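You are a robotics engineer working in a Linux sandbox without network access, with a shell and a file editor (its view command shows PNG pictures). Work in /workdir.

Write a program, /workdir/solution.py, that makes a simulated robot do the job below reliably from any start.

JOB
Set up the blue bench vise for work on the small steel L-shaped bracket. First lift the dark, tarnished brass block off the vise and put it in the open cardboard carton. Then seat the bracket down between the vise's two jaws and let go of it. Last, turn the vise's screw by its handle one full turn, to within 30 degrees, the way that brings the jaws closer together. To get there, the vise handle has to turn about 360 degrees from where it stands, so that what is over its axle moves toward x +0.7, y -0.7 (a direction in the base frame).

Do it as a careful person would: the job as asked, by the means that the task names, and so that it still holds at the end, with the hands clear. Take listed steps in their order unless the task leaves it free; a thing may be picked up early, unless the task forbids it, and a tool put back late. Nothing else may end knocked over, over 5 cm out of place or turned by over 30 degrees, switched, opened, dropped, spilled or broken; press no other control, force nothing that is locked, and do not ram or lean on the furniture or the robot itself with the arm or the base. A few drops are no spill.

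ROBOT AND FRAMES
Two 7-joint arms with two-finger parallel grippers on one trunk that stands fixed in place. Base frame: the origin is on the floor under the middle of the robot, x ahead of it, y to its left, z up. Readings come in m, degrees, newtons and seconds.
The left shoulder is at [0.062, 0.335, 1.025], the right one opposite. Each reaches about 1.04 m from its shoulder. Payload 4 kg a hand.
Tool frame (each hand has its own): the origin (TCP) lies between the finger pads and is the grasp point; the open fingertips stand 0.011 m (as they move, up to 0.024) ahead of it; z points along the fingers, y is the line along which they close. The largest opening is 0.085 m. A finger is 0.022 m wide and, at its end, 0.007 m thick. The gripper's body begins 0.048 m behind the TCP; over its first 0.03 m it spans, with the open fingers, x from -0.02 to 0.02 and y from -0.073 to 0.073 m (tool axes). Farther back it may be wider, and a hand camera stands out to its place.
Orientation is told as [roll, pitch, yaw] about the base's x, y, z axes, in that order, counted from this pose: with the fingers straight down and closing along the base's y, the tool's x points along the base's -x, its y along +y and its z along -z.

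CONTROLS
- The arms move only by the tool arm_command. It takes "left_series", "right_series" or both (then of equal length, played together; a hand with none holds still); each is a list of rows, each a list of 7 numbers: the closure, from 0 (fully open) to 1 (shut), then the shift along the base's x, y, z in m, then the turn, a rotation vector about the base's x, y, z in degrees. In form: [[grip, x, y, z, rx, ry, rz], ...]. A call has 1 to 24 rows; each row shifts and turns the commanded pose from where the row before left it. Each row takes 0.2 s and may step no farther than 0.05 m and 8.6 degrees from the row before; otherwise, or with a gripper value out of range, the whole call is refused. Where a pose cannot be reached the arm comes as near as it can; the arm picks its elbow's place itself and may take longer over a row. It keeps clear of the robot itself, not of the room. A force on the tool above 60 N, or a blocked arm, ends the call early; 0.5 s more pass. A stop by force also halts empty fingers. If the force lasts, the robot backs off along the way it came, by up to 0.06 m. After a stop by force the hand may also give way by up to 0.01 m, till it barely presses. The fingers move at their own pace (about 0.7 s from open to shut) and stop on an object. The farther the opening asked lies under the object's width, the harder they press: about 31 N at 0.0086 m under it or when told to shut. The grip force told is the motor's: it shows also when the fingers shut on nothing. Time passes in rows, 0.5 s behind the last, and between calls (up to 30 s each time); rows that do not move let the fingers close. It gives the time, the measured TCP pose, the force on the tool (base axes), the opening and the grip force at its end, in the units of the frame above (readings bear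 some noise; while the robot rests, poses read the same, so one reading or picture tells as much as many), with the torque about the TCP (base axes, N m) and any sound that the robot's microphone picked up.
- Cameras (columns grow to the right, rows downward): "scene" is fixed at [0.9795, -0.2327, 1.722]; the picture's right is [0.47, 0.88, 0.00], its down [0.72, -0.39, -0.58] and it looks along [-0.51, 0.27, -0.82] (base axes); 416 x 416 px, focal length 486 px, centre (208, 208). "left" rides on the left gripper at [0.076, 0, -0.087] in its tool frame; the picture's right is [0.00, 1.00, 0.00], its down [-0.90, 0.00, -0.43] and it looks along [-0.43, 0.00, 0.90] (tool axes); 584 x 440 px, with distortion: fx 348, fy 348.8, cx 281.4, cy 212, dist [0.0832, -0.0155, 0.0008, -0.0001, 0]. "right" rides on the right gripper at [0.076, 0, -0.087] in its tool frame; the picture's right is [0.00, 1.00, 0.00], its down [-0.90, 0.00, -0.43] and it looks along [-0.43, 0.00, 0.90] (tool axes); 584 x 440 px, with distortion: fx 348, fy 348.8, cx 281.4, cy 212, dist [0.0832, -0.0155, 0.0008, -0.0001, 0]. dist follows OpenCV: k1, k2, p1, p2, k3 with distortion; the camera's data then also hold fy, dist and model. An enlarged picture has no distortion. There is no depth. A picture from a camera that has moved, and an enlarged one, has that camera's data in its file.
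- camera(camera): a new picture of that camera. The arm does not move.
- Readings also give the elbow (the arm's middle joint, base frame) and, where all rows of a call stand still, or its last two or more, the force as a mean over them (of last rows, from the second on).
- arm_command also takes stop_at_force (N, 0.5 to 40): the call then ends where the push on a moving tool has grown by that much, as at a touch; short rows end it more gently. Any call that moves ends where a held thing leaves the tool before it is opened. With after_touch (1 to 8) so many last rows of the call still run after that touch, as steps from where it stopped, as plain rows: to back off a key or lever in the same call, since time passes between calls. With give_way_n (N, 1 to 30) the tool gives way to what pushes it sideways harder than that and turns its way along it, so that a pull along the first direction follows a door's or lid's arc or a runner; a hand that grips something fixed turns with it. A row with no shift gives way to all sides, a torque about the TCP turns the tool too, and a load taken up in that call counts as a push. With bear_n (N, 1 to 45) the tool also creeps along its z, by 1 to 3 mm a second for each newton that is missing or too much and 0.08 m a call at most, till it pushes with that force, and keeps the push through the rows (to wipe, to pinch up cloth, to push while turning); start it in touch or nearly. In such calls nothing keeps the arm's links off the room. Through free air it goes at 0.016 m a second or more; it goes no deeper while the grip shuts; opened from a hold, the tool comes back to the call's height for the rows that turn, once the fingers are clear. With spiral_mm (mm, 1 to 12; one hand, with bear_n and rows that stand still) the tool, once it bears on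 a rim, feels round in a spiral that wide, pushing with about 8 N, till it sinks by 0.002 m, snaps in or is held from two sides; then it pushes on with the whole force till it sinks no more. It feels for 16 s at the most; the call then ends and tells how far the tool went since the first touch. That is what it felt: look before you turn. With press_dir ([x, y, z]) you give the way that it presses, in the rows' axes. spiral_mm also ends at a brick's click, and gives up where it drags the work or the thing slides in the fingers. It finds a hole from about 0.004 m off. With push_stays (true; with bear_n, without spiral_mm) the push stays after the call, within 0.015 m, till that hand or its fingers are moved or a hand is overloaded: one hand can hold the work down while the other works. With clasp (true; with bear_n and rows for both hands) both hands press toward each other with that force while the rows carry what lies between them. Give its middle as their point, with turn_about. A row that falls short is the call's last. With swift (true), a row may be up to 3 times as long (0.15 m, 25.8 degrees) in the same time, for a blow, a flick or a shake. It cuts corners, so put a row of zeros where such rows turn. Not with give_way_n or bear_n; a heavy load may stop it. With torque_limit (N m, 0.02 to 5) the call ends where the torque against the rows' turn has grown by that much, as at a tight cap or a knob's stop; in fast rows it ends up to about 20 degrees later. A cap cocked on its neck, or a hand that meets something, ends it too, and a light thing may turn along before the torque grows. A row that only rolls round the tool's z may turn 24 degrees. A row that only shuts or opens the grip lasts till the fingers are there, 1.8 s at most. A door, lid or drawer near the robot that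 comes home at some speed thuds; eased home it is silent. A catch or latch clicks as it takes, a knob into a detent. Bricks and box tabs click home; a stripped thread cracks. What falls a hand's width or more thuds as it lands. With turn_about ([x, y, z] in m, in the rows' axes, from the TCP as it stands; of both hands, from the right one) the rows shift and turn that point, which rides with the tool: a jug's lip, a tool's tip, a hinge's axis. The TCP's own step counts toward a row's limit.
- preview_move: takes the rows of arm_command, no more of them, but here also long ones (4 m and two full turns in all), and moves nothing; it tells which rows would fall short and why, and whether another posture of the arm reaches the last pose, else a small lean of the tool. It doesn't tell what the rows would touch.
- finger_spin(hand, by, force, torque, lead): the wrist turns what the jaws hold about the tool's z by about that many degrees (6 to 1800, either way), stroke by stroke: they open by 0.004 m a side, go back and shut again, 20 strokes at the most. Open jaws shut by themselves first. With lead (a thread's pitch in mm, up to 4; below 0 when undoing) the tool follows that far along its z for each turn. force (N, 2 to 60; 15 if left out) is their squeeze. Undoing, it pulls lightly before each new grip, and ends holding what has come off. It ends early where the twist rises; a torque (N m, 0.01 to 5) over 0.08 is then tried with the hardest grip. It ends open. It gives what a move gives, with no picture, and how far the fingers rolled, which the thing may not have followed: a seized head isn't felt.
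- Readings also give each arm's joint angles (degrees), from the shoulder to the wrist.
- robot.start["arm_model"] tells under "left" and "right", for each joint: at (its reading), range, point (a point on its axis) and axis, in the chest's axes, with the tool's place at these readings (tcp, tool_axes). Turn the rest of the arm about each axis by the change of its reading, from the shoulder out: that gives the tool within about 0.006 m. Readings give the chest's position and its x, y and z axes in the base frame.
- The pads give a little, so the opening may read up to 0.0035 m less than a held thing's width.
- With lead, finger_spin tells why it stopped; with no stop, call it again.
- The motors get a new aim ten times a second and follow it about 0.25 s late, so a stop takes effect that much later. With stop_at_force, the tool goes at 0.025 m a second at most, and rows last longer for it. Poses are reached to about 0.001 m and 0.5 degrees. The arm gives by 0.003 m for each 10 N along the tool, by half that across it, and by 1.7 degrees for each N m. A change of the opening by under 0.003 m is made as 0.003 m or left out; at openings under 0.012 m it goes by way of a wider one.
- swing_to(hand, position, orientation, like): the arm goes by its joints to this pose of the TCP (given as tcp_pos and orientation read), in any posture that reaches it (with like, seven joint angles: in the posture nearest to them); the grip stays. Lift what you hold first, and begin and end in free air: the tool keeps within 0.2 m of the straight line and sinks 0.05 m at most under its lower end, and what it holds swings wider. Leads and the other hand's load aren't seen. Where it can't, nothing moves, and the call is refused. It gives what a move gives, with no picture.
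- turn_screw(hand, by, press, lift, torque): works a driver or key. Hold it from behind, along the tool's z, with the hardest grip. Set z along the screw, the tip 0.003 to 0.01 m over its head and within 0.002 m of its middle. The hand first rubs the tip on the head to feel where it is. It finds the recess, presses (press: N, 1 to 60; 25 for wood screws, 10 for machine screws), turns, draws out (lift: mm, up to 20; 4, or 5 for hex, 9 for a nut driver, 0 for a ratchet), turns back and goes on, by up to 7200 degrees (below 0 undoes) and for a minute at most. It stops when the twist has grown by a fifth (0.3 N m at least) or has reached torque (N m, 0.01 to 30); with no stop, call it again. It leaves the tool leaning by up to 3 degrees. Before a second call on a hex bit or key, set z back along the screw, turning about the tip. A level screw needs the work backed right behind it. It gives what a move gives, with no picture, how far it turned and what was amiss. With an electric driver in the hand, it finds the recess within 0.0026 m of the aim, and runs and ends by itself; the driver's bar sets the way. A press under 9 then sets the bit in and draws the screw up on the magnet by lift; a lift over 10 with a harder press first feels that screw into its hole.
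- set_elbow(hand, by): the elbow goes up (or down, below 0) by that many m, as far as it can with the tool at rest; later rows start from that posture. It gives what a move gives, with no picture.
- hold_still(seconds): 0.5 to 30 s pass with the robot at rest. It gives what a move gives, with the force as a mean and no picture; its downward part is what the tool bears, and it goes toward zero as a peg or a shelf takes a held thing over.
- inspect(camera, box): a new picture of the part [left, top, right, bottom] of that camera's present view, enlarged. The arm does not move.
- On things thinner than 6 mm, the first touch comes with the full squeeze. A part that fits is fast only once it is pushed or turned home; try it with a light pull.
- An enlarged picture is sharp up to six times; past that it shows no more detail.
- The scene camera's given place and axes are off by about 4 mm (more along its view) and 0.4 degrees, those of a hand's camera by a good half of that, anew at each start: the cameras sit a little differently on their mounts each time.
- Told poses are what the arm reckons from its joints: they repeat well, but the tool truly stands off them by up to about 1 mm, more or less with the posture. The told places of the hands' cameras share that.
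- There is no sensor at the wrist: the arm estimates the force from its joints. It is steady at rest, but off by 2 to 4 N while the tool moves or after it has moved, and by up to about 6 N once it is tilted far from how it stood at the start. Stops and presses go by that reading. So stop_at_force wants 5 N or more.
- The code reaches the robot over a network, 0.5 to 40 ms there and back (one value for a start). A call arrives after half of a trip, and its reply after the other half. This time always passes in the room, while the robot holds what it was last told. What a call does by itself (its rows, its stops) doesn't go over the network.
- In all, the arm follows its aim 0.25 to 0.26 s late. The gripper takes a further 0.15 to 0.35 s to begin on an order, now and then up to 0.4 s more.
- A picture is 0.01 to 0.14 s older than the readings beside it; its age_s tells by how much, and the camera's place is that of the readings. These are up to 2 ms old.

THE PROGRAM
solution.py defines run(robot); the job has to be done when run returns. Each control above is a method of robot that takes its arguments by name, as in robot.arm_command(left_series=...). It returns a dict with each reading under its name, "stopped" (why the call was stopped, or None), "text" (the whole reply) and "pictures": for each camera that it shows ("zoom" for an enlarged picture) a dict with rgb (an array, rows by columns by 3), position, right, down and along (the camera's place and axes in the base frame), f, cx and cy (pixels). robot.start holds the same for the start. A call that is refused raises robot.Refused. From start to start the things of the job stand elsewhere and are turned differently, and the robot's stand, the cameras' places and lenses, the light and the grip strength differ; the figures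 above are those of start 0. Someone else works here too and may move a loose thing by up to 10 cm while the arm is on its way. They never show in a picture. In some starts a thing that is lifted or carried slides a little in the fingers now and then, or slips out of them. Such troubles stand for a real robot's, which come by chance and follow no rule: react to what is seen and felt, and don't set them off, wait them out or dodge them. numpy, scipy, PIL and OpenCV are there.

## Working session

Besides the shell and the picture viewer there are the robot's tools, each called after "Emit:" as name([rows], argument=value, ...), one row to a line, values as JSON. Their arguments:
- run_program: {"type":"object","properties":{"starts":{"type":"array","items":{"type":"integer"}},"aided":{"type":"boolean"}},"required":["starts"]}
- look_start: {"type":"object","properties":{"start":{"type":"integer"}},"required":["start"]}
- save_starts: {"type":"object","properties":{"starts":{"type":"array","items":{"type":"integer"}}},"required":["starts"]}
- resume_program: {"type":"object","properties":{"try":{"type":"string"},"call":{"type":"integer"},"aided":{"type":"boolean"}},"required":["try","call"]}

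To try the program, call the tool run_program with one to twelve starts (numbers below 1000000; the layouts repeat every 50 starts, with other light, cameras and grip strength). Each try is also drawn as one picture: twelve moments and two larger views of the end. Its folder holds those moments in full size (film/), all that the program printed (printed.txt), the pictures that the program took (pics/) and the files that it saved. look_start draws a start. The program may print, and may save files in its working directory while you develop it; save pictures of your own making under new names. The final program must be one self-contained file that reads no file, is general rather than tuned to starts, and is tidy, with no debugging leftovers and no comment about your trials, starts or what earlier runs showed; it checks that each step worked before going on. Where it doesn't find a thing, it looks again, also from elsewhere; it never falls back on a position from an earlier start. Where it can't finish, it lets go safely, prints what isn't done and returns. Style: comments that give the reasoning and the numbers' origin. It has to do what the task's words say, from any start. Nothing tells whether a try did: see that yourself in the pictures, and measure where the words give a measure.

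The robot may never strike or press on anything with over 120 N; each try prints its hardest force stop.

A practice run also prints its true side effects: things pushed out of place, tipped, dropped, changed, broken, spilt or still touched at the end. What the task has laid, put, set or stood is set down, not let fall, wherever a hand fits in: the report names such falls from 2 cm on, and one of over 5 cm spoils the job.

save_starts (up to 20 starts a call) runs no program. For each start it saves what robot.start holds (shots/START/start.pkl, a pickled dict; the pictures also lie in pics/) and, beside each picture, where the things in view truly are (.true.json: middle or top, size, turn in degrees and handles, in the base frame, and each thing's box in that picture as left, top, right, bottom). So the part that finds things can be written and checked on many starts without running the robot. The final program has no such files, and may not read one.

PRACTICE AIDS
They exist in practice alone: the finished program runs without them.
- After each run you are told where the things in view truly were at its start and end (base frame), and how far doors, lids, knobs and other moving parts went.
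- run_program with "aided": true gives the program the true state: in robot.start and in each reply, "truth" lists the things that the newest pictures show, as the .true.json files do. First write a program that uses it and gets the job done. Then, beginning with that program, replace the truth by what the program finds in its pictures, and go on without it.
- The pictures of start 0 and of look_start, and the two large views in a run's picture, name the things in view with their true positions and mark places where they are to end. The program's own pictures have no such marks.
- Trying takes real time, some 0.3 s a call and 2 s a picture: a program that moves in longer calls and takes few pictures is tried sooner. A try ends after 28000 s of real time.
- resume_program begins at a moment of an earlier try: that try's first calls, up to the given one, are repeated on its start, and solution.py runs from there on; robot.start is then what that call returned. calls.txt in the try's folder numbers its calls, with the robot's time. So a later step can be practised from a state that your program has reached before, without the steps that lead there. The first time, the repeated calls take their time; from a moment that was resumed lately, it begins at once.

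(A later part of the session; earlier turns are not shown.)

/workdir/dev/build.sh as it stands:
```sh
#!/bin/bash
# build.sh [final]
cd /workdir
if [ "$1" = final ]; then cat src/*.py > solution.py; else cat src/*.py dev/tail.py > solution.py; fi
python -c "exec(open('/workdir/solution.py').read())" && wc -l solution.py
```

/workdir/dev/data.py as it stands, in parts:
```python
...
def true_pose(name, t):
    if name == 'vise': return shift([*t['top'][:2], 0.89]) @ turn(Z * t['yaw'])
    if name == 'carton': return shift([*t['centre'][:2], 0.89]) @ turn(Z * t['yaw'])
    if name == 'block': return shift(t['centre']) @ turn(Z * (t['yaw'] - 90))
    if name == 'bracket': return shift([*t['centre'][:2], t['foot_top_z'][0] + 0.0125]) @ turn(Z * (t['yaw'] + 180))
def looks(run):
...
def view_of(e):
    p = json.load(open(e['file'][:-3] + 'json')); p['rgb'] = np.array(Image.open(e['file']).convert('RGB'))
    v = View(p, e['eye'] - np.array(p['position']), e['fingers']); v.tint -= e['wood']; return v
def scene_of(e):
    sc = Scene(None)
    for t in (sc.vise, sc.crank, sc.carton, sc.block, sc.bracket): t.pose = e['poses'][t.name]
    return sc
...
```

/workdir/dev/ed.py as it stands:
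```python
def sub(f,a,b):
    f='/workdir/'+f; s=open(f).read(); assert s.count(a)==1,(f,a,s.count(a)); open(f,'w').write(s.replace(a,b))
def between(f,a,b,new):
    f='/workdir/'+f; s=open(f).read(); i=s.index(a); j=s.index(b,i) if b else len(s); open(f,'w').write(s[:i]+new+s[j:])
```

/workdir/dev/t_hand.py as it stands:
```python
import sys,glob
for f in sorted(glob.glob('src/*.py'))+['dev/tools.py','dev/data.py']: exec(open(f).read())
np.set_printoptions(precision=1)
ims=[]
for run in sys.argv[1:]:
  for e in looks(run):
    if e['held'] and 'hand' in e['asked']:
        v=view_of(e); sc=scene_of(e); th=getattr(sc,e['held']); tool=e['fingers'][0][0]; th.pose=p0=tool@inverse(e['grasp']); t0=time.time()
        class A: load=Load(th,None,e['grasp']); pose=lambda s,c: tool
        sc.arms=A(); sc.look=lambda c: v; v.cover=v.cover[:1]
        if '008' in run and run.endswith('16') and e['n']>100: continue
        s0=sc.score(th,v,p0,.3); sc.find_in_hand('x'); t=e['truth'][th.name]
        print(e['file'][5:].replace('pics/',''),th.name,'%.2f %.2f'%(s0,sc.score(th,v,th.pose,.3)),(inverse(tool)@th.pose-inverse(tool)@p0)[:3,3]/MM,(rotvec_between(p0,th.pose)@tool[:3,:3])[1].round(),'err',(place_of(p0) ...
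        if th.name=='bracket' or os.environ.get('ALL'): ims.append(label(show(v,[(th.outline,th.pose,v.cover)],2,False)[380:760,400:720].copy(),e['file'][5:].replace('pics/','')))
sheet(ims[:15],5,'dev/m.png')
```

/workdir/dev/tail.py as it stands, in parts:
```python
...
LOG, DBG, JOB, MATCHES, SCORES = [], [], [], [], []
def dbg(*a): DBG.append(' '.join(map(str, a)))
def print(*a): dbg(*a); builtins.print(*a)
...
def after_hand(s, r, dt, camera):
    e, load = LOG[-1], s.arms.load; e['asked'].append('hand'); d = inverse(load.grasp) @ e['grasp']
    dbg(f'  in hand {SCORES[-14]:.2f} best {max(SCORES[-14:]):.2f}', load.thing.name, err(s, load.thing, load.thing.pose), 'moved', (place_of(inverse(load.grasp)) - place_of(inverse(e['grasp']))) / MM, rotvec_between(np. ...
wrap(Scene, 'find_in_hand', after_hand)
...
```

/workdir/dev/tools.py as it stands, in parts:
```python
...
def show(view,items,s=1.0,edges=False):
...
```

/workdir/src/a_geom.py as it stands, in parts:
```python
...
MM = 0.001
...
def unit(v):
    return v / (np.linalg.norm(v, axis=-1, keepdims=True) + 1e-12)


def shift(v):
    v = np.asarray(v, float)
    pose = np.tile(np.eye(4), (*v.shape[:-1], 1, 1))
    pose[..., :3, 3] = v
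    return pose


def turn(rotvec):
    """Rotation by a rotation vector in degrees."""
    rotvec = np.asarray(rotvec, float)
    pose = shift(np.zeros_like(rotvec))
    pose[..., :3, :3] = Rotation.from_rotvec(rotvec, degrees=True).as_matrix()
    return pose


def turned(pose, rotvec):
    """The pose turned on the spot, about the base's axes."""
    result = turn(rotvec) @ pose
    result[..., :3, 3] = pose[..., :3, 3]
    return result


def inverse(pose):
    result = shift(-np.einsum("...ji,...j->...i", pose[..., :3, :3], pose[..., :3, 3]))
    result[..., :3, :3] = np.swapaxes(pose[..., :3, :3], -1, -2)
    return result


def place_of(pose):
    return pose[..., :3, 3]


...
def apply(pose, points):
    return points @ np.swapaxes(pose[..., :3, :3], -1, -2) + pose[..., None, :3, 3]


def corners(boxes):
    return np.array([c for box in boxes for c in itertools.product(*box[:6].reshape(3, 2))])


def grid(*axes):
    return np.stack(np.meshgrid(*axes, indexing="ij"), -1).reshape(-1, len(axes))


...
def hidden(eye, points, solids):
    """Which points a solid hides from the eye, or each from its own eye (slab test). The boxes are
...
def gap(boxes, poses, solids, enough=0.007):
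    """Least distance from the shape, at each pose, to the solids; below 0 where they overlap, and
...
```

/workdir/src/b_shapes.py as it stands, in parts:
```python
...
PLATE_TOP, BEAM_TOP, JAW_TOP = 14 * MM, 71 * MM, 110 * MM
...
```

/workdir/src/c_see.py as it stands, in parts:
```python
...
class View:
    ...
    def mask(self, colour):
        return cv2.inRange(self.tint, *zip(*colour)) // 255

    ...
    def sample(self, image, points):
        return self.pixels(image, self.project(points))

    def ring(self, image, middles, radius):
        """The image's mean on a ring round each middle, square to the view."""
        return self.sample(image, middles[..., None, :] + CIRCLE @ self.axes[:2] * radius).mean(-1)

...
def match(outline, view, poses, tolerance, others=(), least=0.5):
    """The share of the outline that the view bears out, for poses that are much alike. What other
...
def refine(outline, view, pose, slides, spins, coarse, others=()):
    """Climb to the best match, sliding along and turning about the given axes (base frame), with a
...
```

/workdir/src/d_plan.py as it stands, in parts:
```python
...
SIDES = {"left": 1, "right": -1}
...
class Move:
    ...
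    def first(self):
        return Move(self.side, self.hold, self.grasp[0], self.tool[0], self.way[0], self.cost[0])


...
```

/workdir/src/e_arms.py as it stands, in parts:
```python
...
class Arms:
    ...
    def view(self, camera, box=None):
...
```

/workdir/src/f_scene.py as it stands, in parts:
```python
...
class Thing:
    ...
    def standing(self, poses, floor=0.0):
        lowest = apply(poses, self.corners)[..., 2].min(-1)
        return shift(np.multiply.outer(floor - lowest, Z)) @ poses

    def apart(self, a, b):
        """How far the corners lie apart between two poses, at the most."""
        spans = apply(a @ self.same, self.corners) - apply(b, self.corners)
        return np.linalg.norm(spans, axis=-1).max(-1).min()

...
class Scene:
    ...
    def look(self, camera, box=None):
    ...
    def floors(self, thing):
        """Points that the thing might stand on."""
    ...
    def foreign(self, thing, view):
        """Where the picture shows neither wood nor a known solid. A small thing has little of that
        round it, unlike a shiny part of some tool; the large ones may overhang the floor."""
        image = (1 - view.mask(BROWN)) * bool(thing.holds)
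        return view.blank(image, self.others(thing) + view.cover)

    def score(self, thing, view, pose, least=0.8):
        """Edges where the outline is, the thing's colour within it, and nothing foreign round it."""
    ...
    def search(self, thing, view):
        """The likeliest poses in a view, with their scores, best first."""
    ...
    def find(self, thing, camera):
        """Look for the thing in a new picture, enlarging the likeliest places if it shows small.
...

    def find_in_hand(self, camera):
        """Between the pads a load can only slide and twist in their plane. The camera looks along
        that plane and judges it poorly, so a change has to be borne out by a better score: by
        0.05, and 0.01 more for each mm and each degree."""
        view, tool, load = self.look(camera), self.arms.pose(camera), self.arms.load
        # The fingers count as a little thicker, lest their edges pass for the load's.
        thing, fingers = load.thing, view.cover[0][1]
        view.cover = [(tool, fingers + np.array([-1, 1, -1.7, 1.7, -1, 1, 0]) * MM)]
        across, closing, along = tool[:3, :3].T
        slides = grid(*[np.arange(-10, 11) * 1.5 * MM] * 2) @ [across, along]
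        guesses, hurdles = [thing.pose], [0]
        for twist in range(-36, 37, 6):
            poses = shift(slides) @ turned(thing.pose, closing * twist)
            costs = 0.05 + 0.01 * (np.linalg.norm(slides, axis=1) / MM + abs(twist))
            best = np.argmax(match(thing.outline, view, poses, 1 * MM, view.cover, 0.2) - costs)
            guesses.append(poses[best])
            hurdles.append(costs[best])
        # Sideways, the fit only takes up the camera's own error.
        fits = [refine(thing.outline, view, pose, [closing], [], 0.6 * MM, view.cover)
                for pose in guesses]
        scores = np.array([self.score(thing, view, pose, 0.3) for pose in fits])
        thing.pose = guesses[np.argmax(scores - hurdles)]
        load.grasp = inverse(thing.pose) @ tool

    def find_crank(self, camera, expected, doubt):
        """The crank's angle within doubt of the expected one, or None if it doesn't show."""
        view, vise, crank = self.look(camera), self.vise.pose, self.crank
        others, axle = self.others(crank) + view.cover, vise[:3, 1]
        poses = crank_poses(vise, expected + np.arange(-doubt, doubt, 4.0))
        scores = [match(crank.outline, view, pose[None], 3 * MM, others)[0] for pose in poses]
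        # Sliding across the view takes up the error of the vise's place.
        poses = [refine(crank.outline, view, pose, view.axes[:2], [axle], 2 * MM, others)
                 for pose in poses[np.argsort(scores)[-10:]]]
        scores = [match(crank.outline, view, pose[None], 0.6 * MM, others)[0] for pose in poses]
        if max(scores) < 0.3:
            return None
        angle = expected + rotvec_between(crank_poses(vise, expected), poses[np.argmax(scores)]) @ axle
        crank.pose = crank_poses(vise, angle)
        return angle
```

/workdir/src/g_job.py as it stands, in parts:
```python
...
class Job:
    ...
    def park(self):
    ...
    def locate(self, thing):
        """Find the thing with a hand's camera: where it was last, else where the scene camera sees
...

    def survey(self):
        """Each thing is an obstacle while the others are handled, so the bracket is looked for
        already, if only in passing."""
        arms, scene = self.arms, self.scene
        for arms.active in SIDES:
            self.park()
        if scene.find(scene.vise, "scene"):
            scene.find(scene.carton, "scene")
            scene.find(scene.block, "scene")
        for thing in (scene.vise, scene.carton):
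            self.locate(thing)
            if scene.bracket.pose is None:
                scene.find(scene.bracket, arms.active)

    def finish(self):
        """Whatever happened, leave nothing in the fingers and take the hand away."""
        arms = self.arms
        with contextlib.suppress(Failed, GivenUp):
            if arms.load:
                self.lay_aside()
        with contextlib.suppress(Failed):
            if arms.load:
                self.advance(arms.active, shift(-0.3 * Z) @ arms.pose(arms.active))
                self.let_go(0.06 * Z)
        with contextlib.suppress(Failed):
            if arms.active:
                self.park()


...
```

View /workdir/dev/m_block.png

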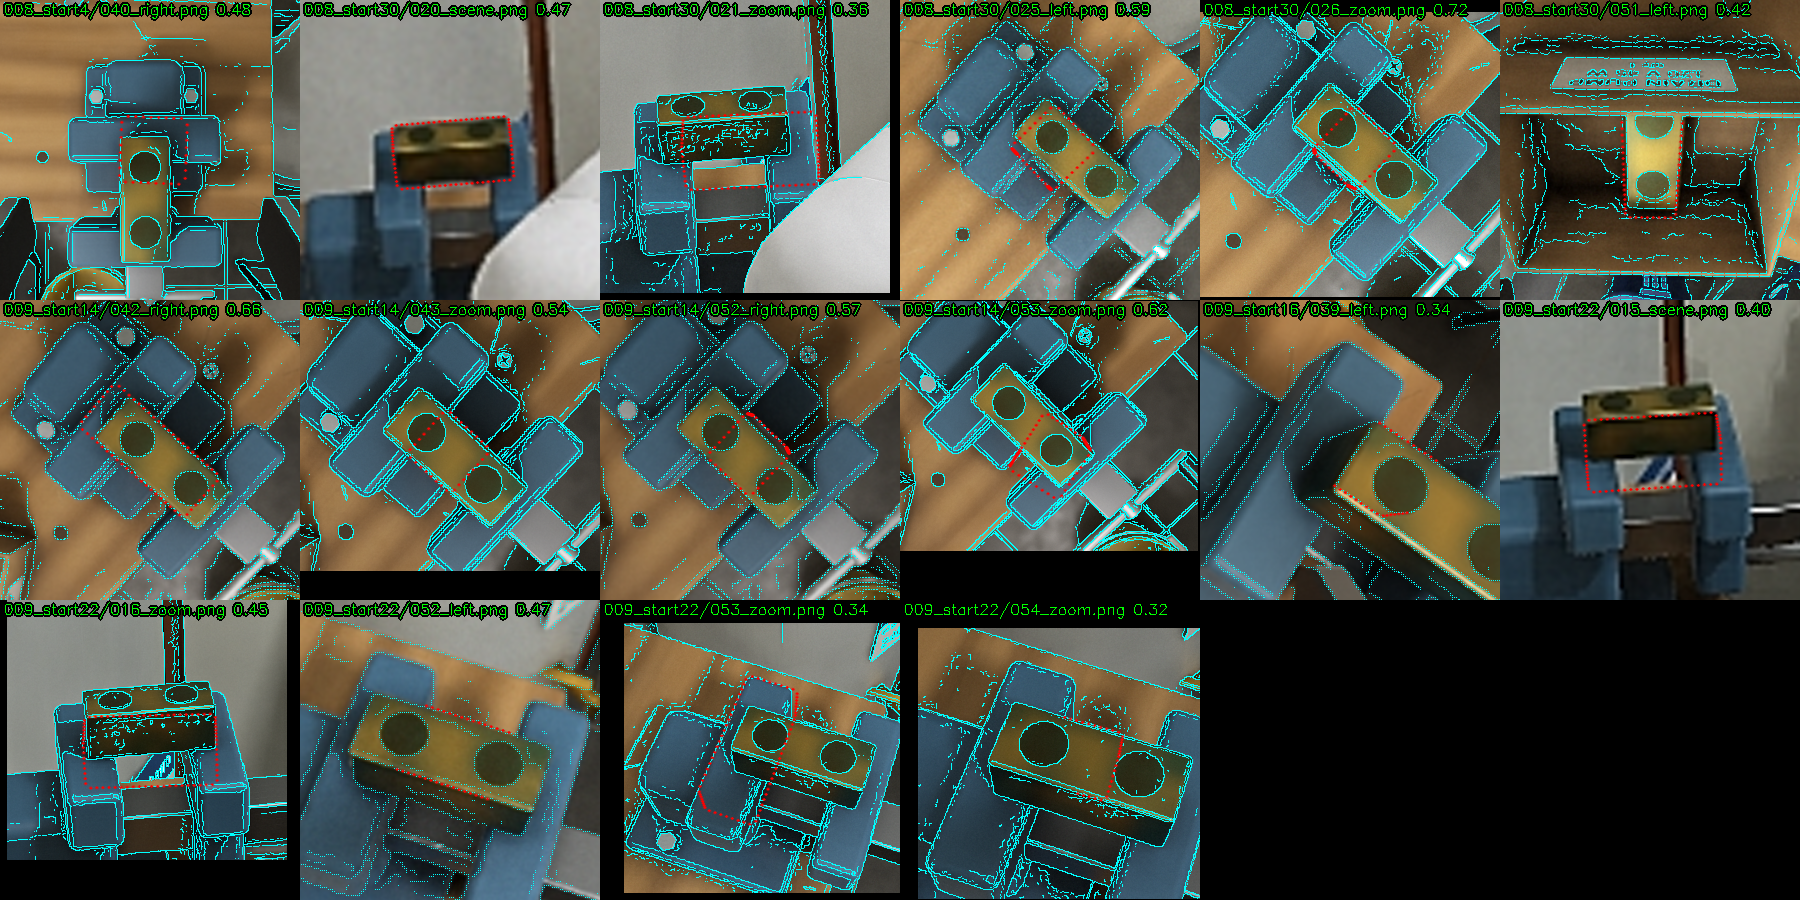

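```bash
cd /workdir; export OMP_NUM_THREADS=1; cat > dev/t_dbg.py <<'EOF'
import sys,glob
for f in sorted(glob.glob('src/*.py'))+['dev/tools.py','dev/data.py']: exec(open(f).read())
name=sys.argv[1]
for spec in sys.argv[2:]:
    run,n=spec.split('/')
    e=[e for e in looks('runs/'+run) if os.path.basename(e['file']).startswith(n)][0]
    v=view_of(e); sc=scene_of(e); th=getattr(sc,name); t=e['truth'][name]; th.pose=None
    P=true_pose(name,t); V=sc.vise.pose
    print(spec,'true in vise frame',place_of(inverse(V)@P)/MM, 'vise z',V[2,3])
    others=sc.others(th)+v.cover
    R=refine(th.outline,v,P,[X,Y],[Z],2*MM,others); print(' refined true score',sc.score(th,v,R),'gap',[round(gap(th.boxes,R[None],[o])[0]/MM,1) for o in others])
    P2=P.copy(); P2[2,3]=V[2,3]+JAW_TOP+0.014
    R=refine(th.outline,v,P2,[X,Y],[Z],2*MM,others); print(' at model height',sc.score(th,v,R),'gap',[round(gap(th.boxes,R[None],[o])[0]/MM,1) for o in others], 'coarse', match(th.outline,v,R[None],th.step*.4,least=.8))
    for s,p in sc.search(th,v)[:5]: print('   %.2f'%s,(place_of(inverse(V)@p)/MM).round(1),p[2,:3].round(1))
EOF
python dev/t_dbg.py block 008_start1/027 008_start1/031 009_start14/042 009_start22/052
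```

```text
008_start1/027 true in vise frame [ -2.009    0.0251 124.0907] vise z 0.8899093470976854
 refined true score 0.9357102167713384 gap [np.float64(0.1), np.float64(7.0), np.float64(7.0), np.float64(7.0)]
 at model height 0.9358193026624108 gap [np.float64(0.0), np.float64(7.0), np.float64(7.0), np.float64(7.0)] coarse [0.9947]
   0.77 [  0.4   9.1 124. ] [0. 0. 1.]
   0.55 [  0.5   4.9 106. ] [0. 1. 0.]
   0.36 [ -3.4   5.1 145. ] [0. 1. 0.]
   0.36 [ -3.5   5.  145. ] [0. 1. 0.]
   0.35 [  9.6  30.9 124. ] [0. 0. 1.]
008_start1/031 true in vise frame [ -2.009    0.0251 124.0907] vise z 0.8899093470976854
 refined true score 0.811527321112464 gap [np.float64(0.1), np.float64(7.0), np.float64(7.0), np.float64(7.0)]
 at model height 0.8139664139761648 gap [np.float64(0.0), np.float64(7.0), np.float64(7.0), np.float64(7.0)] coarse [0.9713]
   0.45 [  4.   33.2 145. ] [0. 1. 0.]
   0.43 [  4.1  33.1 145. ] [0. 1. 0.]
   0.38 [  0.6  21.1 145. ] [0. 1. 0.]
   0.34 [  0.9  21.4 145. ] [0. 1. 0.]
   0.33 [ -3.8  32.2 145. ] [0. 1. 0.]
009_start14/042 true in vise frame [  0.8905  -1.0997 123.79  ] vise z 0.8902100000000001
 refined true score 0.8472382209728909 gap [np.float64(-0.2), np.float64(7.0), np.float64(7.0), np.float64(7.0), np.float64(7.0)]
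 at model height 0.8442073283963388 gap [np.float64(0.0), np.float64(7.0), np.float64(7.0), np.float64(7.0), np.float64(7.0)] coarse [0.977]
   0.66 [ -0.3   9.4 124. ] [0. 0. 1.]
   0.40 [  7.8  25.8 145. ] [0. 1. 0.]
   0.29 [ 10.8  33.6 124. ] [0. 0. 1.]
   0.27 [  2.3   8.3 124. ] [0. 0. 1.]
   0.24 [  4.4   5.1 124. ] [0. 0. 1.]
009_start22/052 true in vise frame [ -0.2023  -2.575  123.6063] vise z 0.8903936595892881
 refined true score 0.7621205299829698 gap [np.float64(-0.4), np.float64(7.0), np.float64(7.0), np.float64(7.0), np.float64(7.0)]
 at model height 0.7516120078584552 gap [np.float64(0.0), np.float64(7.0), np.float64(7.0), np.float64(7.0), np.float64(7.0)] coarse [0.9564]
   0.47 [52.4  6.2 28. ] [0. 0. 1.]
   0.47 [52.5  9.4 28. ] [0. 0. 1.]
   0.47 [52.4 12.7 28. ] [0. 0. 1.]
   0.37 [52.  28.4 28. ] [0. 0. 1.]
   0.35 [-22.7  22.6 124. ] [0. 0. 1.]
```

```bash
cd /workdir; export OMP_NUM_THREADS=1; python - <<'EOF'
exec(open('dev/ed.py').read())
between('src/f_scene.py','    def search(self, thing, view):','    def find(self, thing, camera):','''    def candidates(self, thing, view):
        """Rough poses, best first: every way of lying on every spot that has the thing's colour."""
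        coloured, others = view.mask(thing.colour), self.others(thing) + view.cover
        spots = self.floors(thing)
        middles = spots + Z * np.ptp(thing.corners[:, 2]) * 0.4
        within = view.ring(coloured, middles, 0.15 * thing.size)
        alone = 1 - view.ring(self.foreign(thing, view), middles, 0.6 * thing.size)
        order = np.argsort(-np.minimum(0.6 + within, 1) * alone)
        order = order[within[order] > 0.15]
        order = order[~hidden(view.eye, middles[order], others if thing.holds else [])][:4500]
        spots, weights = spots[order], np.minimum(0.3 + alone[order], 1)
        # Spots in one tile are seen from about the same side, so the same edges show.
        tiles = np.unique((unit(spots - view.eye) * 4).round(), axis=0, return_inverse=True)[1]
        yaws = np.arange(0, 180 if thing in (self.carton, self.block) else 360, 10)
        found = []
        for tile, rest, yaw in itertools.product(np.unique(tiles), thing.rests, yaws):
            poses = shift(spots[tiles == tile]) @ thing.standing(turn(Z * yaw) @ rest)
            scores = match(thing.outline, view, poses, thing.step * 0.4, least=0.8)
            scores *= 0.6 + 0.4 * view.sample(coloured, apply(poses, thing.body)).mean(1)
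            scores *= weights[tiles == tile]
            found += [(scores[i], poses[i]) for i in np.argsort(scores)[-12:]]
        return [pose for _, pose in sorted(found, key=lambda pair: -pair[0])[:1500]]

    def search(self, thing, view):
        """The likeliest poses in a view, with their scores, best first."""
        others = self.others(thing) + view.cover

        def fits(pose, overlap):
            return gap(thing.boxes, pose[None], others)[0] > -overlap

        guesses = []
        for pose in self.candidates(thing, view):
            if (len(guesses) < 48 and all(thing.apart(pose, g) > 1.5 * thing.step for g in guesses)
                    and fits(pose, 4 * MM + thing.step)):
                guesses.append(pose)
        slides = [X, Y, Z] if thing is self.vise else [X, Y]
        poses = [refine(thing.outline, view, pose, slides, [Z], thing.step * 0.4, others)
                 for pose in guesses]
        return sorted(((self.score(thing, view, pose), pose) for pose in poses if fits(pose, 4 * MM)),
                      key=lambda pair: -pair[0])

''')
EOF
cat > dev/both.sh <<'EOF'
#!/bin/bash
# both.sh NAME MODE
cd /workdir; export OMP_NUM_THREADS=1
python dev/t_search.py $1 $2 runs/007_start0 runs/008_start1 runs/008_start14 runs/008_start22 runs/009_start1 > /tmp/b1.txt 2>&1 &
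sleep 1; python dev/t_search.py $1 $2 runs/008_start4 runs/008_start30 runs/008_start16 runs/009_start14 runs/009_start16 runs/009_start22 > /tmp/b2.txt 2>&1; wait; cat /tmp/b1.txt /tmp/b2.txt
EOF
chmod +x dev/both.sh; time dev/both.sh block asked
```

```text
008_start22/022_scene      vis 1.0 d110 good 0.25 (10.9   1) near 0.27 bad 0.07 0.5s !!
008_start22/023_zoom       vis 1.0 d110 good 0.31 (11.1   0) near 0.27 bad 0.23 0.5s !!
scene full n 5 good q0/10/50 [0.25 0.38 0.69] near q90/100 [0.38 0.38] bad q90/100 [0.45 0.47]
scene zoom n 5 good q0/10/50 [0.31 0.51 0.86] near q90/100 [0.37 0.38] bad q90/100 [0.27 0.28]
hand full n 15 good q0/10/50 [0.67 0.69 0.85] near q90/100 [0.71 0.75] bad q90/100 [0.63 0.68]
hand zoom n 8 good q0/10/50 [0.82 0.88 0.93] near q90/100 [0.76 0.77] bad q90/100 [0.66 0.67]
008_start30/051_left       vis 1.0 d 20 good 0.43 ( 6.0   0) near 0.23 bad 0.34 0.6s !!
009_start22/015_scene      vis 1.0 d110 good 0.40 (29.7   2) near 0.34 bad 0.21 0.5s !!
009_start22/016_zoom       vis 1.0 d110 good 0.45 (31.8   6) near 0.32 bad 0.28 0.6s !!
scene full n 8 good q0/10/50 [0.4  0.45 0.68] near q90/100 [0.37 0.39] bad q90/100 [0.29 0.31]
scene zoom n 8 good q0/10/50 [0.45 0.48 0.88] near q90/100 [0.4  0.44] bad q90/100 [0.34 0.39]
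hand full n 19 good q0/10/50 [0.43 0.67 0.83] near q90/100 [0.69 0.73] bad q90/100 [0.62 0.69]
hand zoom n 13 good q0/10/50 [0.83 0.85 0.91] near q90/100 [0.65 0.68] bad q90/100 [0.68 0.72]
real	0m37.102s
user	1m3.254s
sys	0m0.332s
```

```bash
cd /workdir; time dev/both.sh bracket asked | grep -v "_scene  " ; time dev/both.sh carton asked; time dev/both.sh vise asked
```

```text
007_start0/054_right       vis 1.0 d 27 good 0.60 ( 2.3   0) near 0.64 bad 0.41 1.7s !!
007_start0/079_zoom        vis 0.0 d 20 good 0.00            near 0.00 bad 0.59 0.9s !!
008_start1/067_left        vis 1.0 d 19 good 0.52 ( 1.9   0) near 0.56 bad 0.31 1.3s !!
008_start14/055_zoom       vis 1.0 d 86 good 0.43 ( 9.2   1) near 0.43 bad 0.25 0.8s !!
008_start22/063_zoom       vis 0.0 d109 good 0.00            near 0.00 bad 0.61 2.3s !!
008_start22/111_right      vis 1.0 d 20 good 0.64 ( 1.9   1) near 0.67 bad 0.40 2.7s !!
009_start1/059_left        vis 1.0 d 27 good 0.64 ( 1.7   2) near 0.67 bad 0.38 2.3s !!
scene full n 5 good q0/10/50 [0.   0.16 0.41] near q90/100 [0.48 0.49] bad q90/100 [0.62 0.68]
scene zoom n 9 good q0/10/50 [0.43 0.56 0.88] near q90/100 [0.58 0.59] bad q90/100 [0.5  0.61]
hand full n 33 good q0/10/50 [0.52 0.62 0.72] near q90/100 [0.64 0.73] bad q90/100 [0.49 0.67]
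hand zoom n 34 good q0/10/50 [0.68 0.91 0.96] near q90/100 [0.7  0.76] bad q90/100 [0.58 0.72]
008_start30/062_left       vis 1.0 d 36 good 0.44 ( 1.5   1) near 0.00 bad 0.48 3.3s !!
009_start14/019_zoom       vis 0.0 d 86 good 0.00            near 0.00 bad 0.51 1.3s !!
009_start14/090_zoom       vis 0.0 d 40 good 0.00            near 0.00 bad 0.61 1.2s !!
009_start16/113_right      vis 1.0 d 28 good 0.50 ( 4.1   0) near 0.35 bad 0.35 1.7s !!
009_start16/124_right      vis 1.0 d 28 good 0.48 ( 4.3   0) near 0.33 bad 0.35 1.7s !!
009_start16/171_right      vis 1.0 d 28 good 0.50 ( 3.9   0) near 0.36 bad 0.25 1.7s !!
009_start16/206_right      vis 1.0 d 28 good 0.49 ( 4.1   0) near 0.36 bad 0.30 1.6s !!
009_start22/018_zoom       vis 0.0 d109 good 0.00            near 0.00 bad 0.53 1.4s !!
009_start22/019_zoom       vis 0.0 d109 good 0.00            near 0.00 bad 0.56 1.3s !!
009_start22/135_right      vis 1.0 d 20 good 0.64 ( 1.9   0) near 0.67 bad 0.39 2.7s !!
scene full n 6 good q0/10/50 [0.   0.1  0.29] near q90/100 [0.25 0.49] bad q90/100 [0.57 0.59]
scene zoom n 17 good q0/10/50 [0.65 0.65 0.72] near q90/100 [0.46 0.47] bad q90/100 [0.56 0.58]
hand full n 53 good q0/10/50 [0.44 0.5  0.65] near q90/100 [0.66 0.72] bad q90/100 [0.5  0.61]
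hand zoom n 58 good q0/10/50 [0.76 0.76 0.86] near q90/100 [0.73 0.78] bad q90/100 [0.56 0.74]
008_start1/014_scene       vis 1.0 d101 good 0.00            near 0.28 bad 0.47 2.1s !!
008_start1/017_zoom        vis 1.0 d101 good 0.26 ( 3.9   1) near 0.23 bad 0.24 1.0s !!
008_start22/051_right      vis 1.0 d 25 good 0.00            near 0.00 bad 0.34 1.6s !!
scene full n 5 good q0/10/50 [0.   0.21 0.52] near q90/100 [0.41 0.42] bad q90/100 [0.48 0.49]
scene zoom n 9 good q0/10/50 [0.26 0.36 0.59] near q90/100 [0.35 0.38] bad q90/100 [0.39 0.43]
hand full n 12 good q0/10/50 [0.   0.53 0.66] near q90/100 [0.4  0.47] bad q90/100 [0.51 0.57]
scene full n 8 good q0/10/50 [0.55 0.55 0.58] near q90/100 [0.37 0.39] bad q90/100 [0.51 0.51]
scene zoom n 12 good q0/10/50 [0.6  0.6  0.65] near q90/100 [0.4  0.43] bad q90/100 [0.4  0.42]
hand full n 21 good q0/10/50 [0.54 0.55 0.7 ] near q90/100 [0.37 0.61] bad q90/100 [0.5  0.51]
scene full n 5 good q0/10/50 [0.52 0.53 0.55] near q90/100 [0.38 0.41] bad q90/100 [0.32 0.33]
scene zoom n 4 good q0/10/50 [0.62 0.63 0.65] near q90/100 [0.36 0.38] bad q90/100 [0.32 0.33]
hand full n 7 good q0/10/50 [0.58 0.59 0.64] near q90/100 [0.53 0.54] bad q90/100 [0.35 0.41]
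008_start30/001_scene      vis 1.0 d134 good 0.48 (13.0   1) near 0.29 bad 0.35 1.2s !!
009_start16/009_scene      vis 1.0 d124 good 0.40 (15.0   1) near 0.23 bad 0.33 1.3s !!
009_start16/010_zoom       vis 1.0 d124 good 0.49 (13.4   0) near 0.00 bad 0.31 1.3s !!
scene full n 6 good q0/10/50 [0.4  0.44 0.56] near q90/100 [0.4  0.43] bad q90/100 [0.43 0.45]
scene zoom n 6 good q0/10/50 [0.49 0.55 0.65] near q90/100 [0.4  0.42] bad q90/100 [0.36 0.39]
hand full n 8 good q0/10/50 [0.52 0.57 0.63] near q90/100 [0.37 0.4 ] bad q90/100 [0.35 0.42]
real	4m30.420s
user	6m50.741s
sys	0m6.166s

real	1m4.776s
user	1m42.378s
sys	0m0.386s

real	0m31.434s
user	0m53.841s
sys	0m0.489s
```

```bash
cd /workdir; export OMP_NUM_THREADS=1; python dev/t_hand.py runs/007_start0 runs/008_start1 runs/008_start14 runs/008_start22 runs/009_start1 runs/008_start4 runs/008_start30 runs/008_start16 runs/009_start14 runs/009_start16 runs/009_start22
```

```text
008_start1/041_left.png block 0.47 0.62 [-0.   0.   1.5] -6.0 err [-0.4 -0.2 -0.3] [-0.3  0.2 -1.7] 0.1s
008_start1/084_left.png bracket 0.39 0.77 [ 4.5  0.  -4.5] -6.0 err [0.1 0.7 0.8] [0.1 3.8 6.3] 0.1s
008_start14/040_right.png block 0.39 0.52 [-1.5  0.   7.5] -0.0 err [0.8 0.4 7.7] [0.7 0.3 0. ] 0.1s
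008_start22/042_right.png block 0.74 0.62 [0. 0. 0.] -0.0 err [ 0.6  1.6 -0.7] [ 0.6  1.6 -0.7] 0.1s
008_start22/051_right.png block 0.88 0.61 [0. 0. 0.] 6.0 err [ 0.6  1.7 -4.1] [ 0.6  1.7 -4.1] 0.1s
008_start22/092_left.png bracket 0.39 0.16 [ 0.   0.  -1.5] 6.0 err [-1.1 -0.8 -1.1] [-2.1 -1.2 -0. ] 0.1s
008_start22/121_right.png bracket 0.20 0.02 [0. 0. 0.] -0.0 err [ 1.8  1.2 -2. ] [ 1.8  1.2 -2. ] 0.1s
008_start22/129_right.png bracket 0.41 0.25 [0. 0. 0.] -0.0 err [-1.9  0.3 -0.7] [-1.9  0.3 -0.7] 0.1s
009_start1/044_left.png block 0.43 0.52 [-1.5  0.   4.5] -6.0 err [0.1 0.4 2.5] [ 0.1  0.2 -2.3] 0.1s
009_start1/075_left.png bracket 0.34 0.74 [ 4.5  0.  -7.5] -6.0 err [ 0.6  1.5 -0. ] [1.1 5.4 7.7] 0.1s
008_start4/051_right.png block 0.71 0.89 [ 0.  -0.   1.5] -0.0 err [ 0.8 -1.4 -0.8] [ 0.5 -0.9 -2.2] 0.1s
008_start4/060_right.png block 0.89 0.92 [0. 0. 0.] -0.0 err [ 1.1 -1.5 -3.4] [ 1.1 -1.5 -3.4] 0.1s
008_start4/070_right.png block 0.84 0.90 [-1.5 -0.   1.5] 0.0 err [ 0.  -1.1 -1.8] [ 0.6 -1.6 -3.7] 0.1s
008_start4/141_left.png bracket 0.47 0.57 [0. 0. 0.] 0.0 err [ 0.3 -1.   0.2] [ 0.3 -1.   0.2] 0.1s
008_start4/168_right.png bracket 0.37 0.21 [0. 0. 0.] -0.0 err [-1.4 -0.8 -0.2] [-1.4 -0.8 -0.2] 0.1s
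008_start30/042_left.png block 0.63 0.74 [-1.5  0.   3. ] 0.0 err [-0.1  1.6  1.4] [ 0.7 -0.6 -0.9] 0.1s
008_start30/097_left.png bracket 0.37 0.32 [0. 0. 0.] -0.0 err [ 0.3 -1.3  1.1] [ 0.3 -1.3  1.1] 0.1s
008_start16/045_right.png block 0.54 0.51 [0. 0. 0.] -0.0 err [ 0.5  0.7 -0.9] [ 0.5  0.7 -0.9] 0.1s
008_start16/084_left.png bracket 0.40 0.57 [-4.5  0.   6. ] 0.0 err [0.2 0.  1.2] [-2.7 -1.8 -5.5] 0.1s
008_start16/092_left.png bracket 0.49 0.56 [0. 0. 0.] -0.0 err [-3.  -2.2 -8.8] [-3.  -2.2 -8.8] 0.1s
008_start16/100_left.png bracket 0.50 0.60 [0. 0. 0.] -0.0 err [-3.2 -1.1 -8. ] [-3.2 -1.1 -8. ] 0.1s
008_start16/108_left.png bracket 0.45 0.54 [0. 0. 0.] 0.0 err [-2.8 -1.9 -9.8] [-2.8 -1.9 -9.8] 0.1s
008_start16/116_left.png bracket 0.54 0.61 [0. 0. 0.] 0.0 err [-3.5 -1.  -9. ] [-3.5 -1.  -9. ] 0.1s
009_start14/067_right.png block 0.55 0.51 [0. 0. 0.] -0.0 err [1.3 0.7 0.2] [1.3 0.7 0.2] 0.1s
009_start16/060_right.png block 0.52 0.48 [0. 0. 0.] 0.0 err [-0.6 -0.2 -0.8] [-0.6 -0.2 -0.8] 0.1s
009_start16/095_left.png bracket 0.36 0.76 [1.5 0.  1.5] -18.0 err [ 0.  -0.5 -1.3] [ 1.5  0.4 -2.6] 0.1s
009_start22/074_right.png block 0.56 0.70 [-7.5  0.   4.5] 0.0 err [5.  3.9 6.2] [ 1.5  1.  -1.2] 0.1s
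009_start22/081_right.png block 0.55 0.69 [-7.5  0.   4.5] 0.0 err [4.8 4.  4.3] [ 1.2  1.2 -3.1] 0.1s
009_start22/117_left.png bracket 0.21 0.01 [0. 0. 0.] 0.0 err [-1.3 -0.7  0.5] [-1.3 -0.7  0.5] 0.1s
009_start22/145_right.png bracket 0.38 0.05 [0. 0. 0.] 0.0 err [0.9 1.7 1.3] [0.9 1.7 1.3] 0.1s
```

View /workdir/dev/m.png

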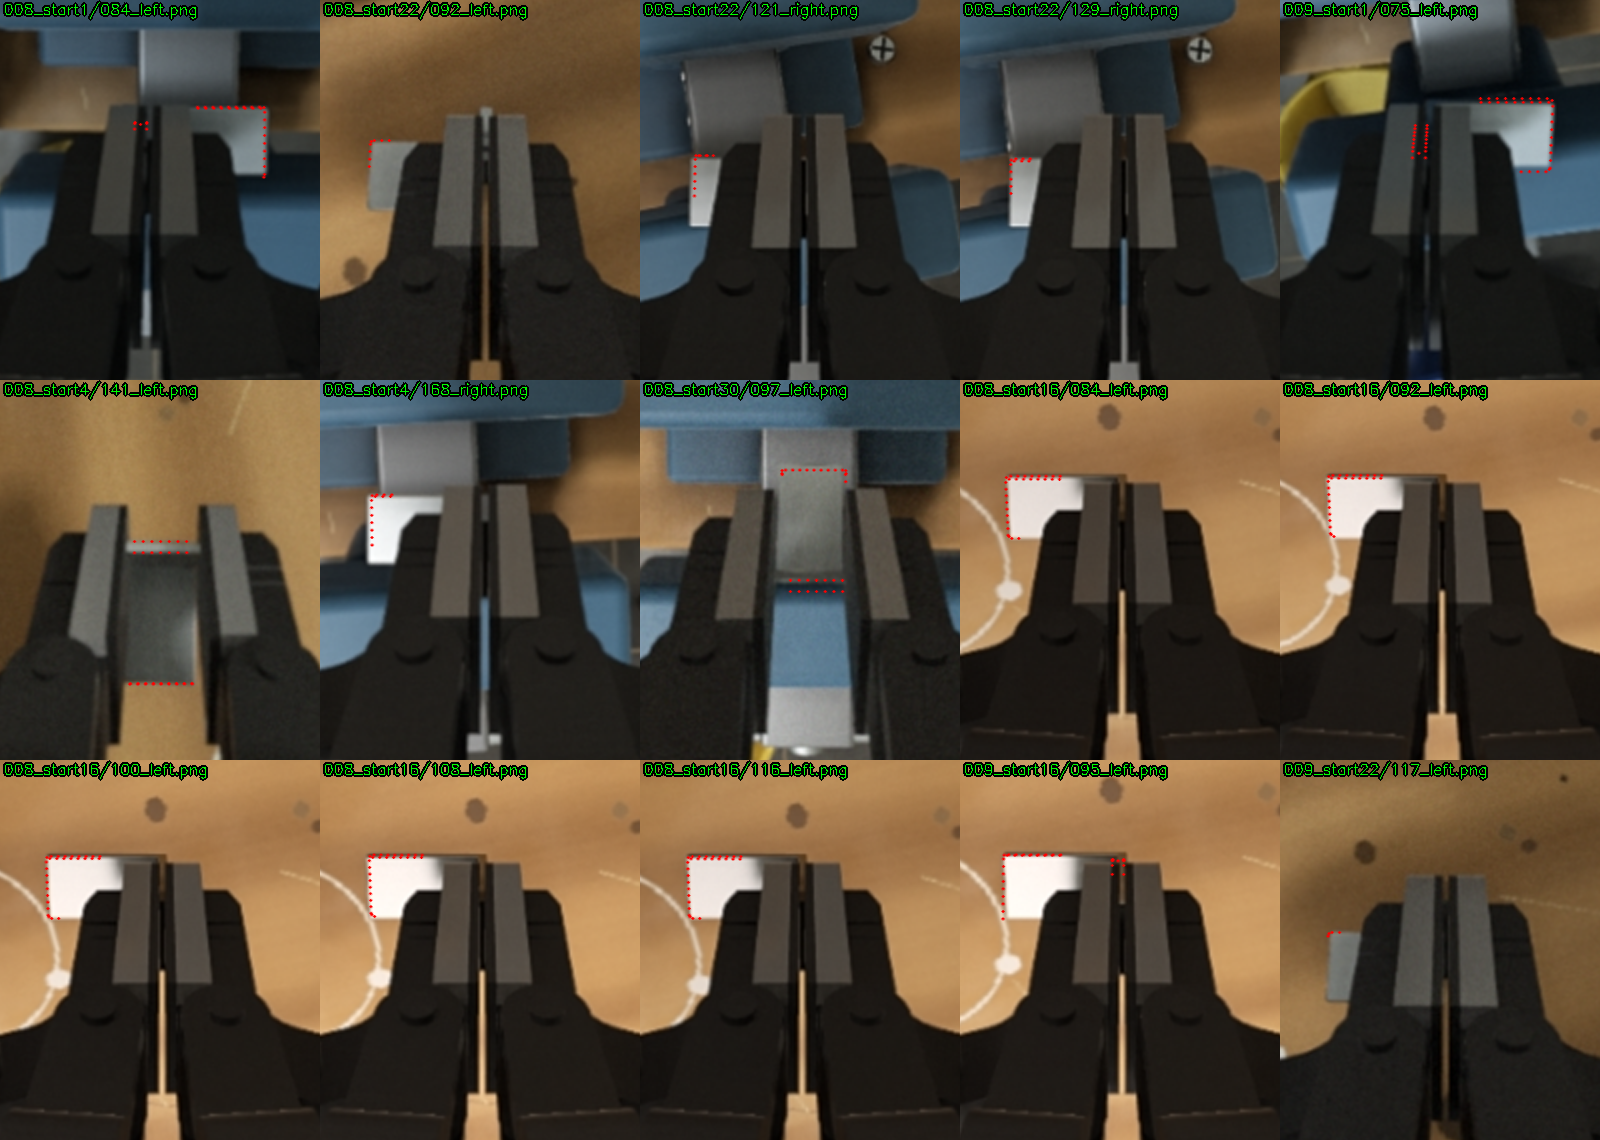

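```bash
cd /workdir; export OMP_NUM_THREADS=1; python - <<'EOF'
exec(open('dev/ed.py').read())
sub('src/f_scene.py','''        scores = np.array([self.score(thing, view, pose, 0.3) for pose in fits])
''','''        scores = np.array([match(thing.outline, view, pose[None], 0.6 * MM, view.cover, 0.3)[0]
                           for pose in fits])
        GAIN[:] = [scores[0], *[(round(scores[k] - scores[0], 2), round(hurdles[k], 2)) for k in [1 + np.argmax((scores - hurdles)[1:])]]]
''')
s=open('dev/t_hand.py').read().replace("ims=[]","ims=[]; GAIN=[]; np.set_printoptions(legacy='1.25')").replace("'%.1fs'%(time.time()-t0))","np.round(GAIN[0],2),GAIN[1])").replace("'%.2f %.2f'%(s0,sc.score(th,v,th.pose,.3)),","")
open('dev/t_hand.py','w').write(s)
EOF
python dev/t_hand.py runs/007_start0 runs/008_start1 runs/008_start14 runs/008_start22 runs/009_start1 runs/008_start4 runs/008_start30 runs/008_start16 runs/009_start14 runs/009_start16 runs/009_start22 | grep -E "block|start4|start30"
```

```text
008_start1/041_left.png block [-0.   0.   1.5] -6.0 err [-0.4 -0.2 -0.3] [-0.3  0.2 -1.7] 0.62 (0.22, 0.12)
008_start14/040_right.png block [-1.5  0.   7.5] -0.0 err [0.8 0.4 7.7] [0.7 0.3 0. ] 0.37 (0.47, 0.13)
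008_start22/042_right.png block [0. 0. 0.] -0.0 err [ 0.6  1.6 -0.7] [ 0.6  1.6 -0.7] 0.69 (-0.0, 0.11)
008_start22/051_right.png block [0. 0. 0.] 6.0 err [ 0.6  1.7 -4.1] [ 0.6  1.7 -4.1] 0.6 (0.14, 0.11)
009_start1/044_left.png block [-1.5  0.   4.5] -6.0 err [0.1 0.4 2.5] [ 0.1  0.2 -2.3] 0.6 (0.18, 0.16)
008_start4/051_right.png block [ 0.  -0.   1.5] -0.0 err [ 0.8 -1.4 -0.8] [ 0.5 -0.9 -2.2] 0.68 (0.23, 0.06)
008_start4/060_right.png block [0. 0. 0.] -0.0 err [ 1.1 -1.5 -3.4] [ 1.1 -1.5 -3.4] 0.92 (0.0, 0.05)
008_start4/070_right.png block [-1.5 -0.   1.5] 0.0 err [ 0.  -1.1 -1.8] [ 0.6 -1.6 -3.7] 0.84 (0.09, 0.07)
008_start4/141_left.png bracket [0. 0. 0.] 0.0 err [ 0.3 -1.   0.2] [ 0.3 -1.   0.2] 0.73 (0.0, 0.05)
008_start4/168_right.png bracket [0. 0. 0.] -0.0 err [-1.4 -0.8 -0.2] [-1.4 -0.8 -0.2] 0.34 (0.01, 0.08)
008_start30/042_left.png block [-1.5  0.   3. ] 0.0 err [-0.1  1.6  1.4] [ 0.7 -0.6 -0.9] 0.67 (0.15, 0.08)
008_start30/097_left.png bracket [0. 0. 0.] -0.0 err [ 0.3 -1.3  1.1] [ 0.3 -1.3  1.1] 0.64 (0.09, 0.1)
008_start16/045_right.png block [0. 0. 0.] -0.0 err [ 0.5  0.7 -0.9] [ 0.5  0.7 -0.9] 0.9 (0.0, 0.05)
009_start14/067_right.png block [0. 0. 0.] -0.0 err [1.3 0.7 0.2] [1.3 0.7 0.2] 0.79 (0.0, 0.05)
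009_start16/060_right.png block [0. 0. 0.] 0.0 err [-0.6 -0.2 -0.8] [-0.6 -0.2 -0.8] 0.83 (0.02, 0.06)
009_start22/074_right.png block [-7.5  0.   4.5] 0.0 err [5.  3.9 6.2] [ 1.5  1.  -1.2] 0.58 (0.26, 0.14)
009_start22/081_right.png block [-7.5  0.   4.5] 0.0 err [4.8 4.  4.3] [ 1.2  1.2 -3.1] 0.44 (0.41, 0.14)
```

```bash
cd /workdir; export OMP_NUM_THREADS=1; python - <<'EOF'
exec(open('dev/ed.py').read())
between('src/f_scene.py','    def find_in_hand(self, camera):','    def find_crank(','''    def find_in_hand(self, camera):
        """Between the pads a load can only slide and twist in their plane. The camera looks along
        that plane and judges it poorly, so a change has to be borne out by a better match: by 0.1,
        and 0.01 more for each mm and each degree. A thin plate is hidden by the pads; there the
        touch on setting down has to do."""
        view, tool, load = self.look(camera), self.arms.pose(camera), self.arms.load
        if load.hold.width < 5 * MM:
            return
        # The fingers count as a little thicker, lest their edges pass for the load's.
        thing, fingers = load.thing, view.cover[0][1]
        cover = [(tool, fingers + np.array([-1, 1, -1.7, 1.7, -1, 1, 0]) * MM)]
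        across, closing, along = tool[:3, :3].T
        slides = grid(*[np.arange(-10, 11) * 1.5 * MM] * 2) @ [across, along]
        guesses, hurdles = [thing.pose], [0]
        for twist in range(-36, 37, 6):
            poses = shift(slides) @ turned(thing.pose, closing * twist)
            costs = 0.1 + 0.01 * (np.linalg.norm(slides, axis=1) / MM + abs(twist))
            best = np.argmax(match(thing.outline, view, poses, 1 * MM, cover, 0.2) - costs)
            guesses.append(poses[best])
            hurdles.append(costs[best])
        # Sideways, the fit only takes up the camera's own error.
        fits = [refine(thing.outline, view, pose, [closing], [], 0.6 * MM, cover) for pose in guesses]
        scores = [match(thing.outline, view, pose[None], 0.6 * MM, cover, 0.3)[0] for pose in fits]
        thing.pose = guesses[np.argmax(np.subtract(scores, hurdles))]
        load.grasp = inverse(thing.pose) @ tool
        view.cover[-1] = thing.pose, thing.boxes

''')
between('src/g_job.py','    def survey(self):','    def finish(self):','''    def survey(self):
        """Each thing is an obstacle while the others are handled, so the small ones are looked for
        already, if only in passing."""
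        arms, scene = self.arms, self.scene
        for arms.active in SIDES:
            self.park()
        if scene.find(scene.vise, "scene"):
            scene.find(scene.carton, "scene")
        for thing in (scene.vise, scene.carton):
            self.locate(thing)
            for small in (scene.block, scene.bracket):
                if small.pose is None:
                    scene.find(small, arms.active)

''')
sub('dev/tail.py',"dbg(f'  in hand {SCORES[-14]:.2f} best {max(SCORES[-14:]):.2f}', load","dbg(f'  in hand', load")
EOF
dev/build.sh
```

```text
1588 solution.py
```

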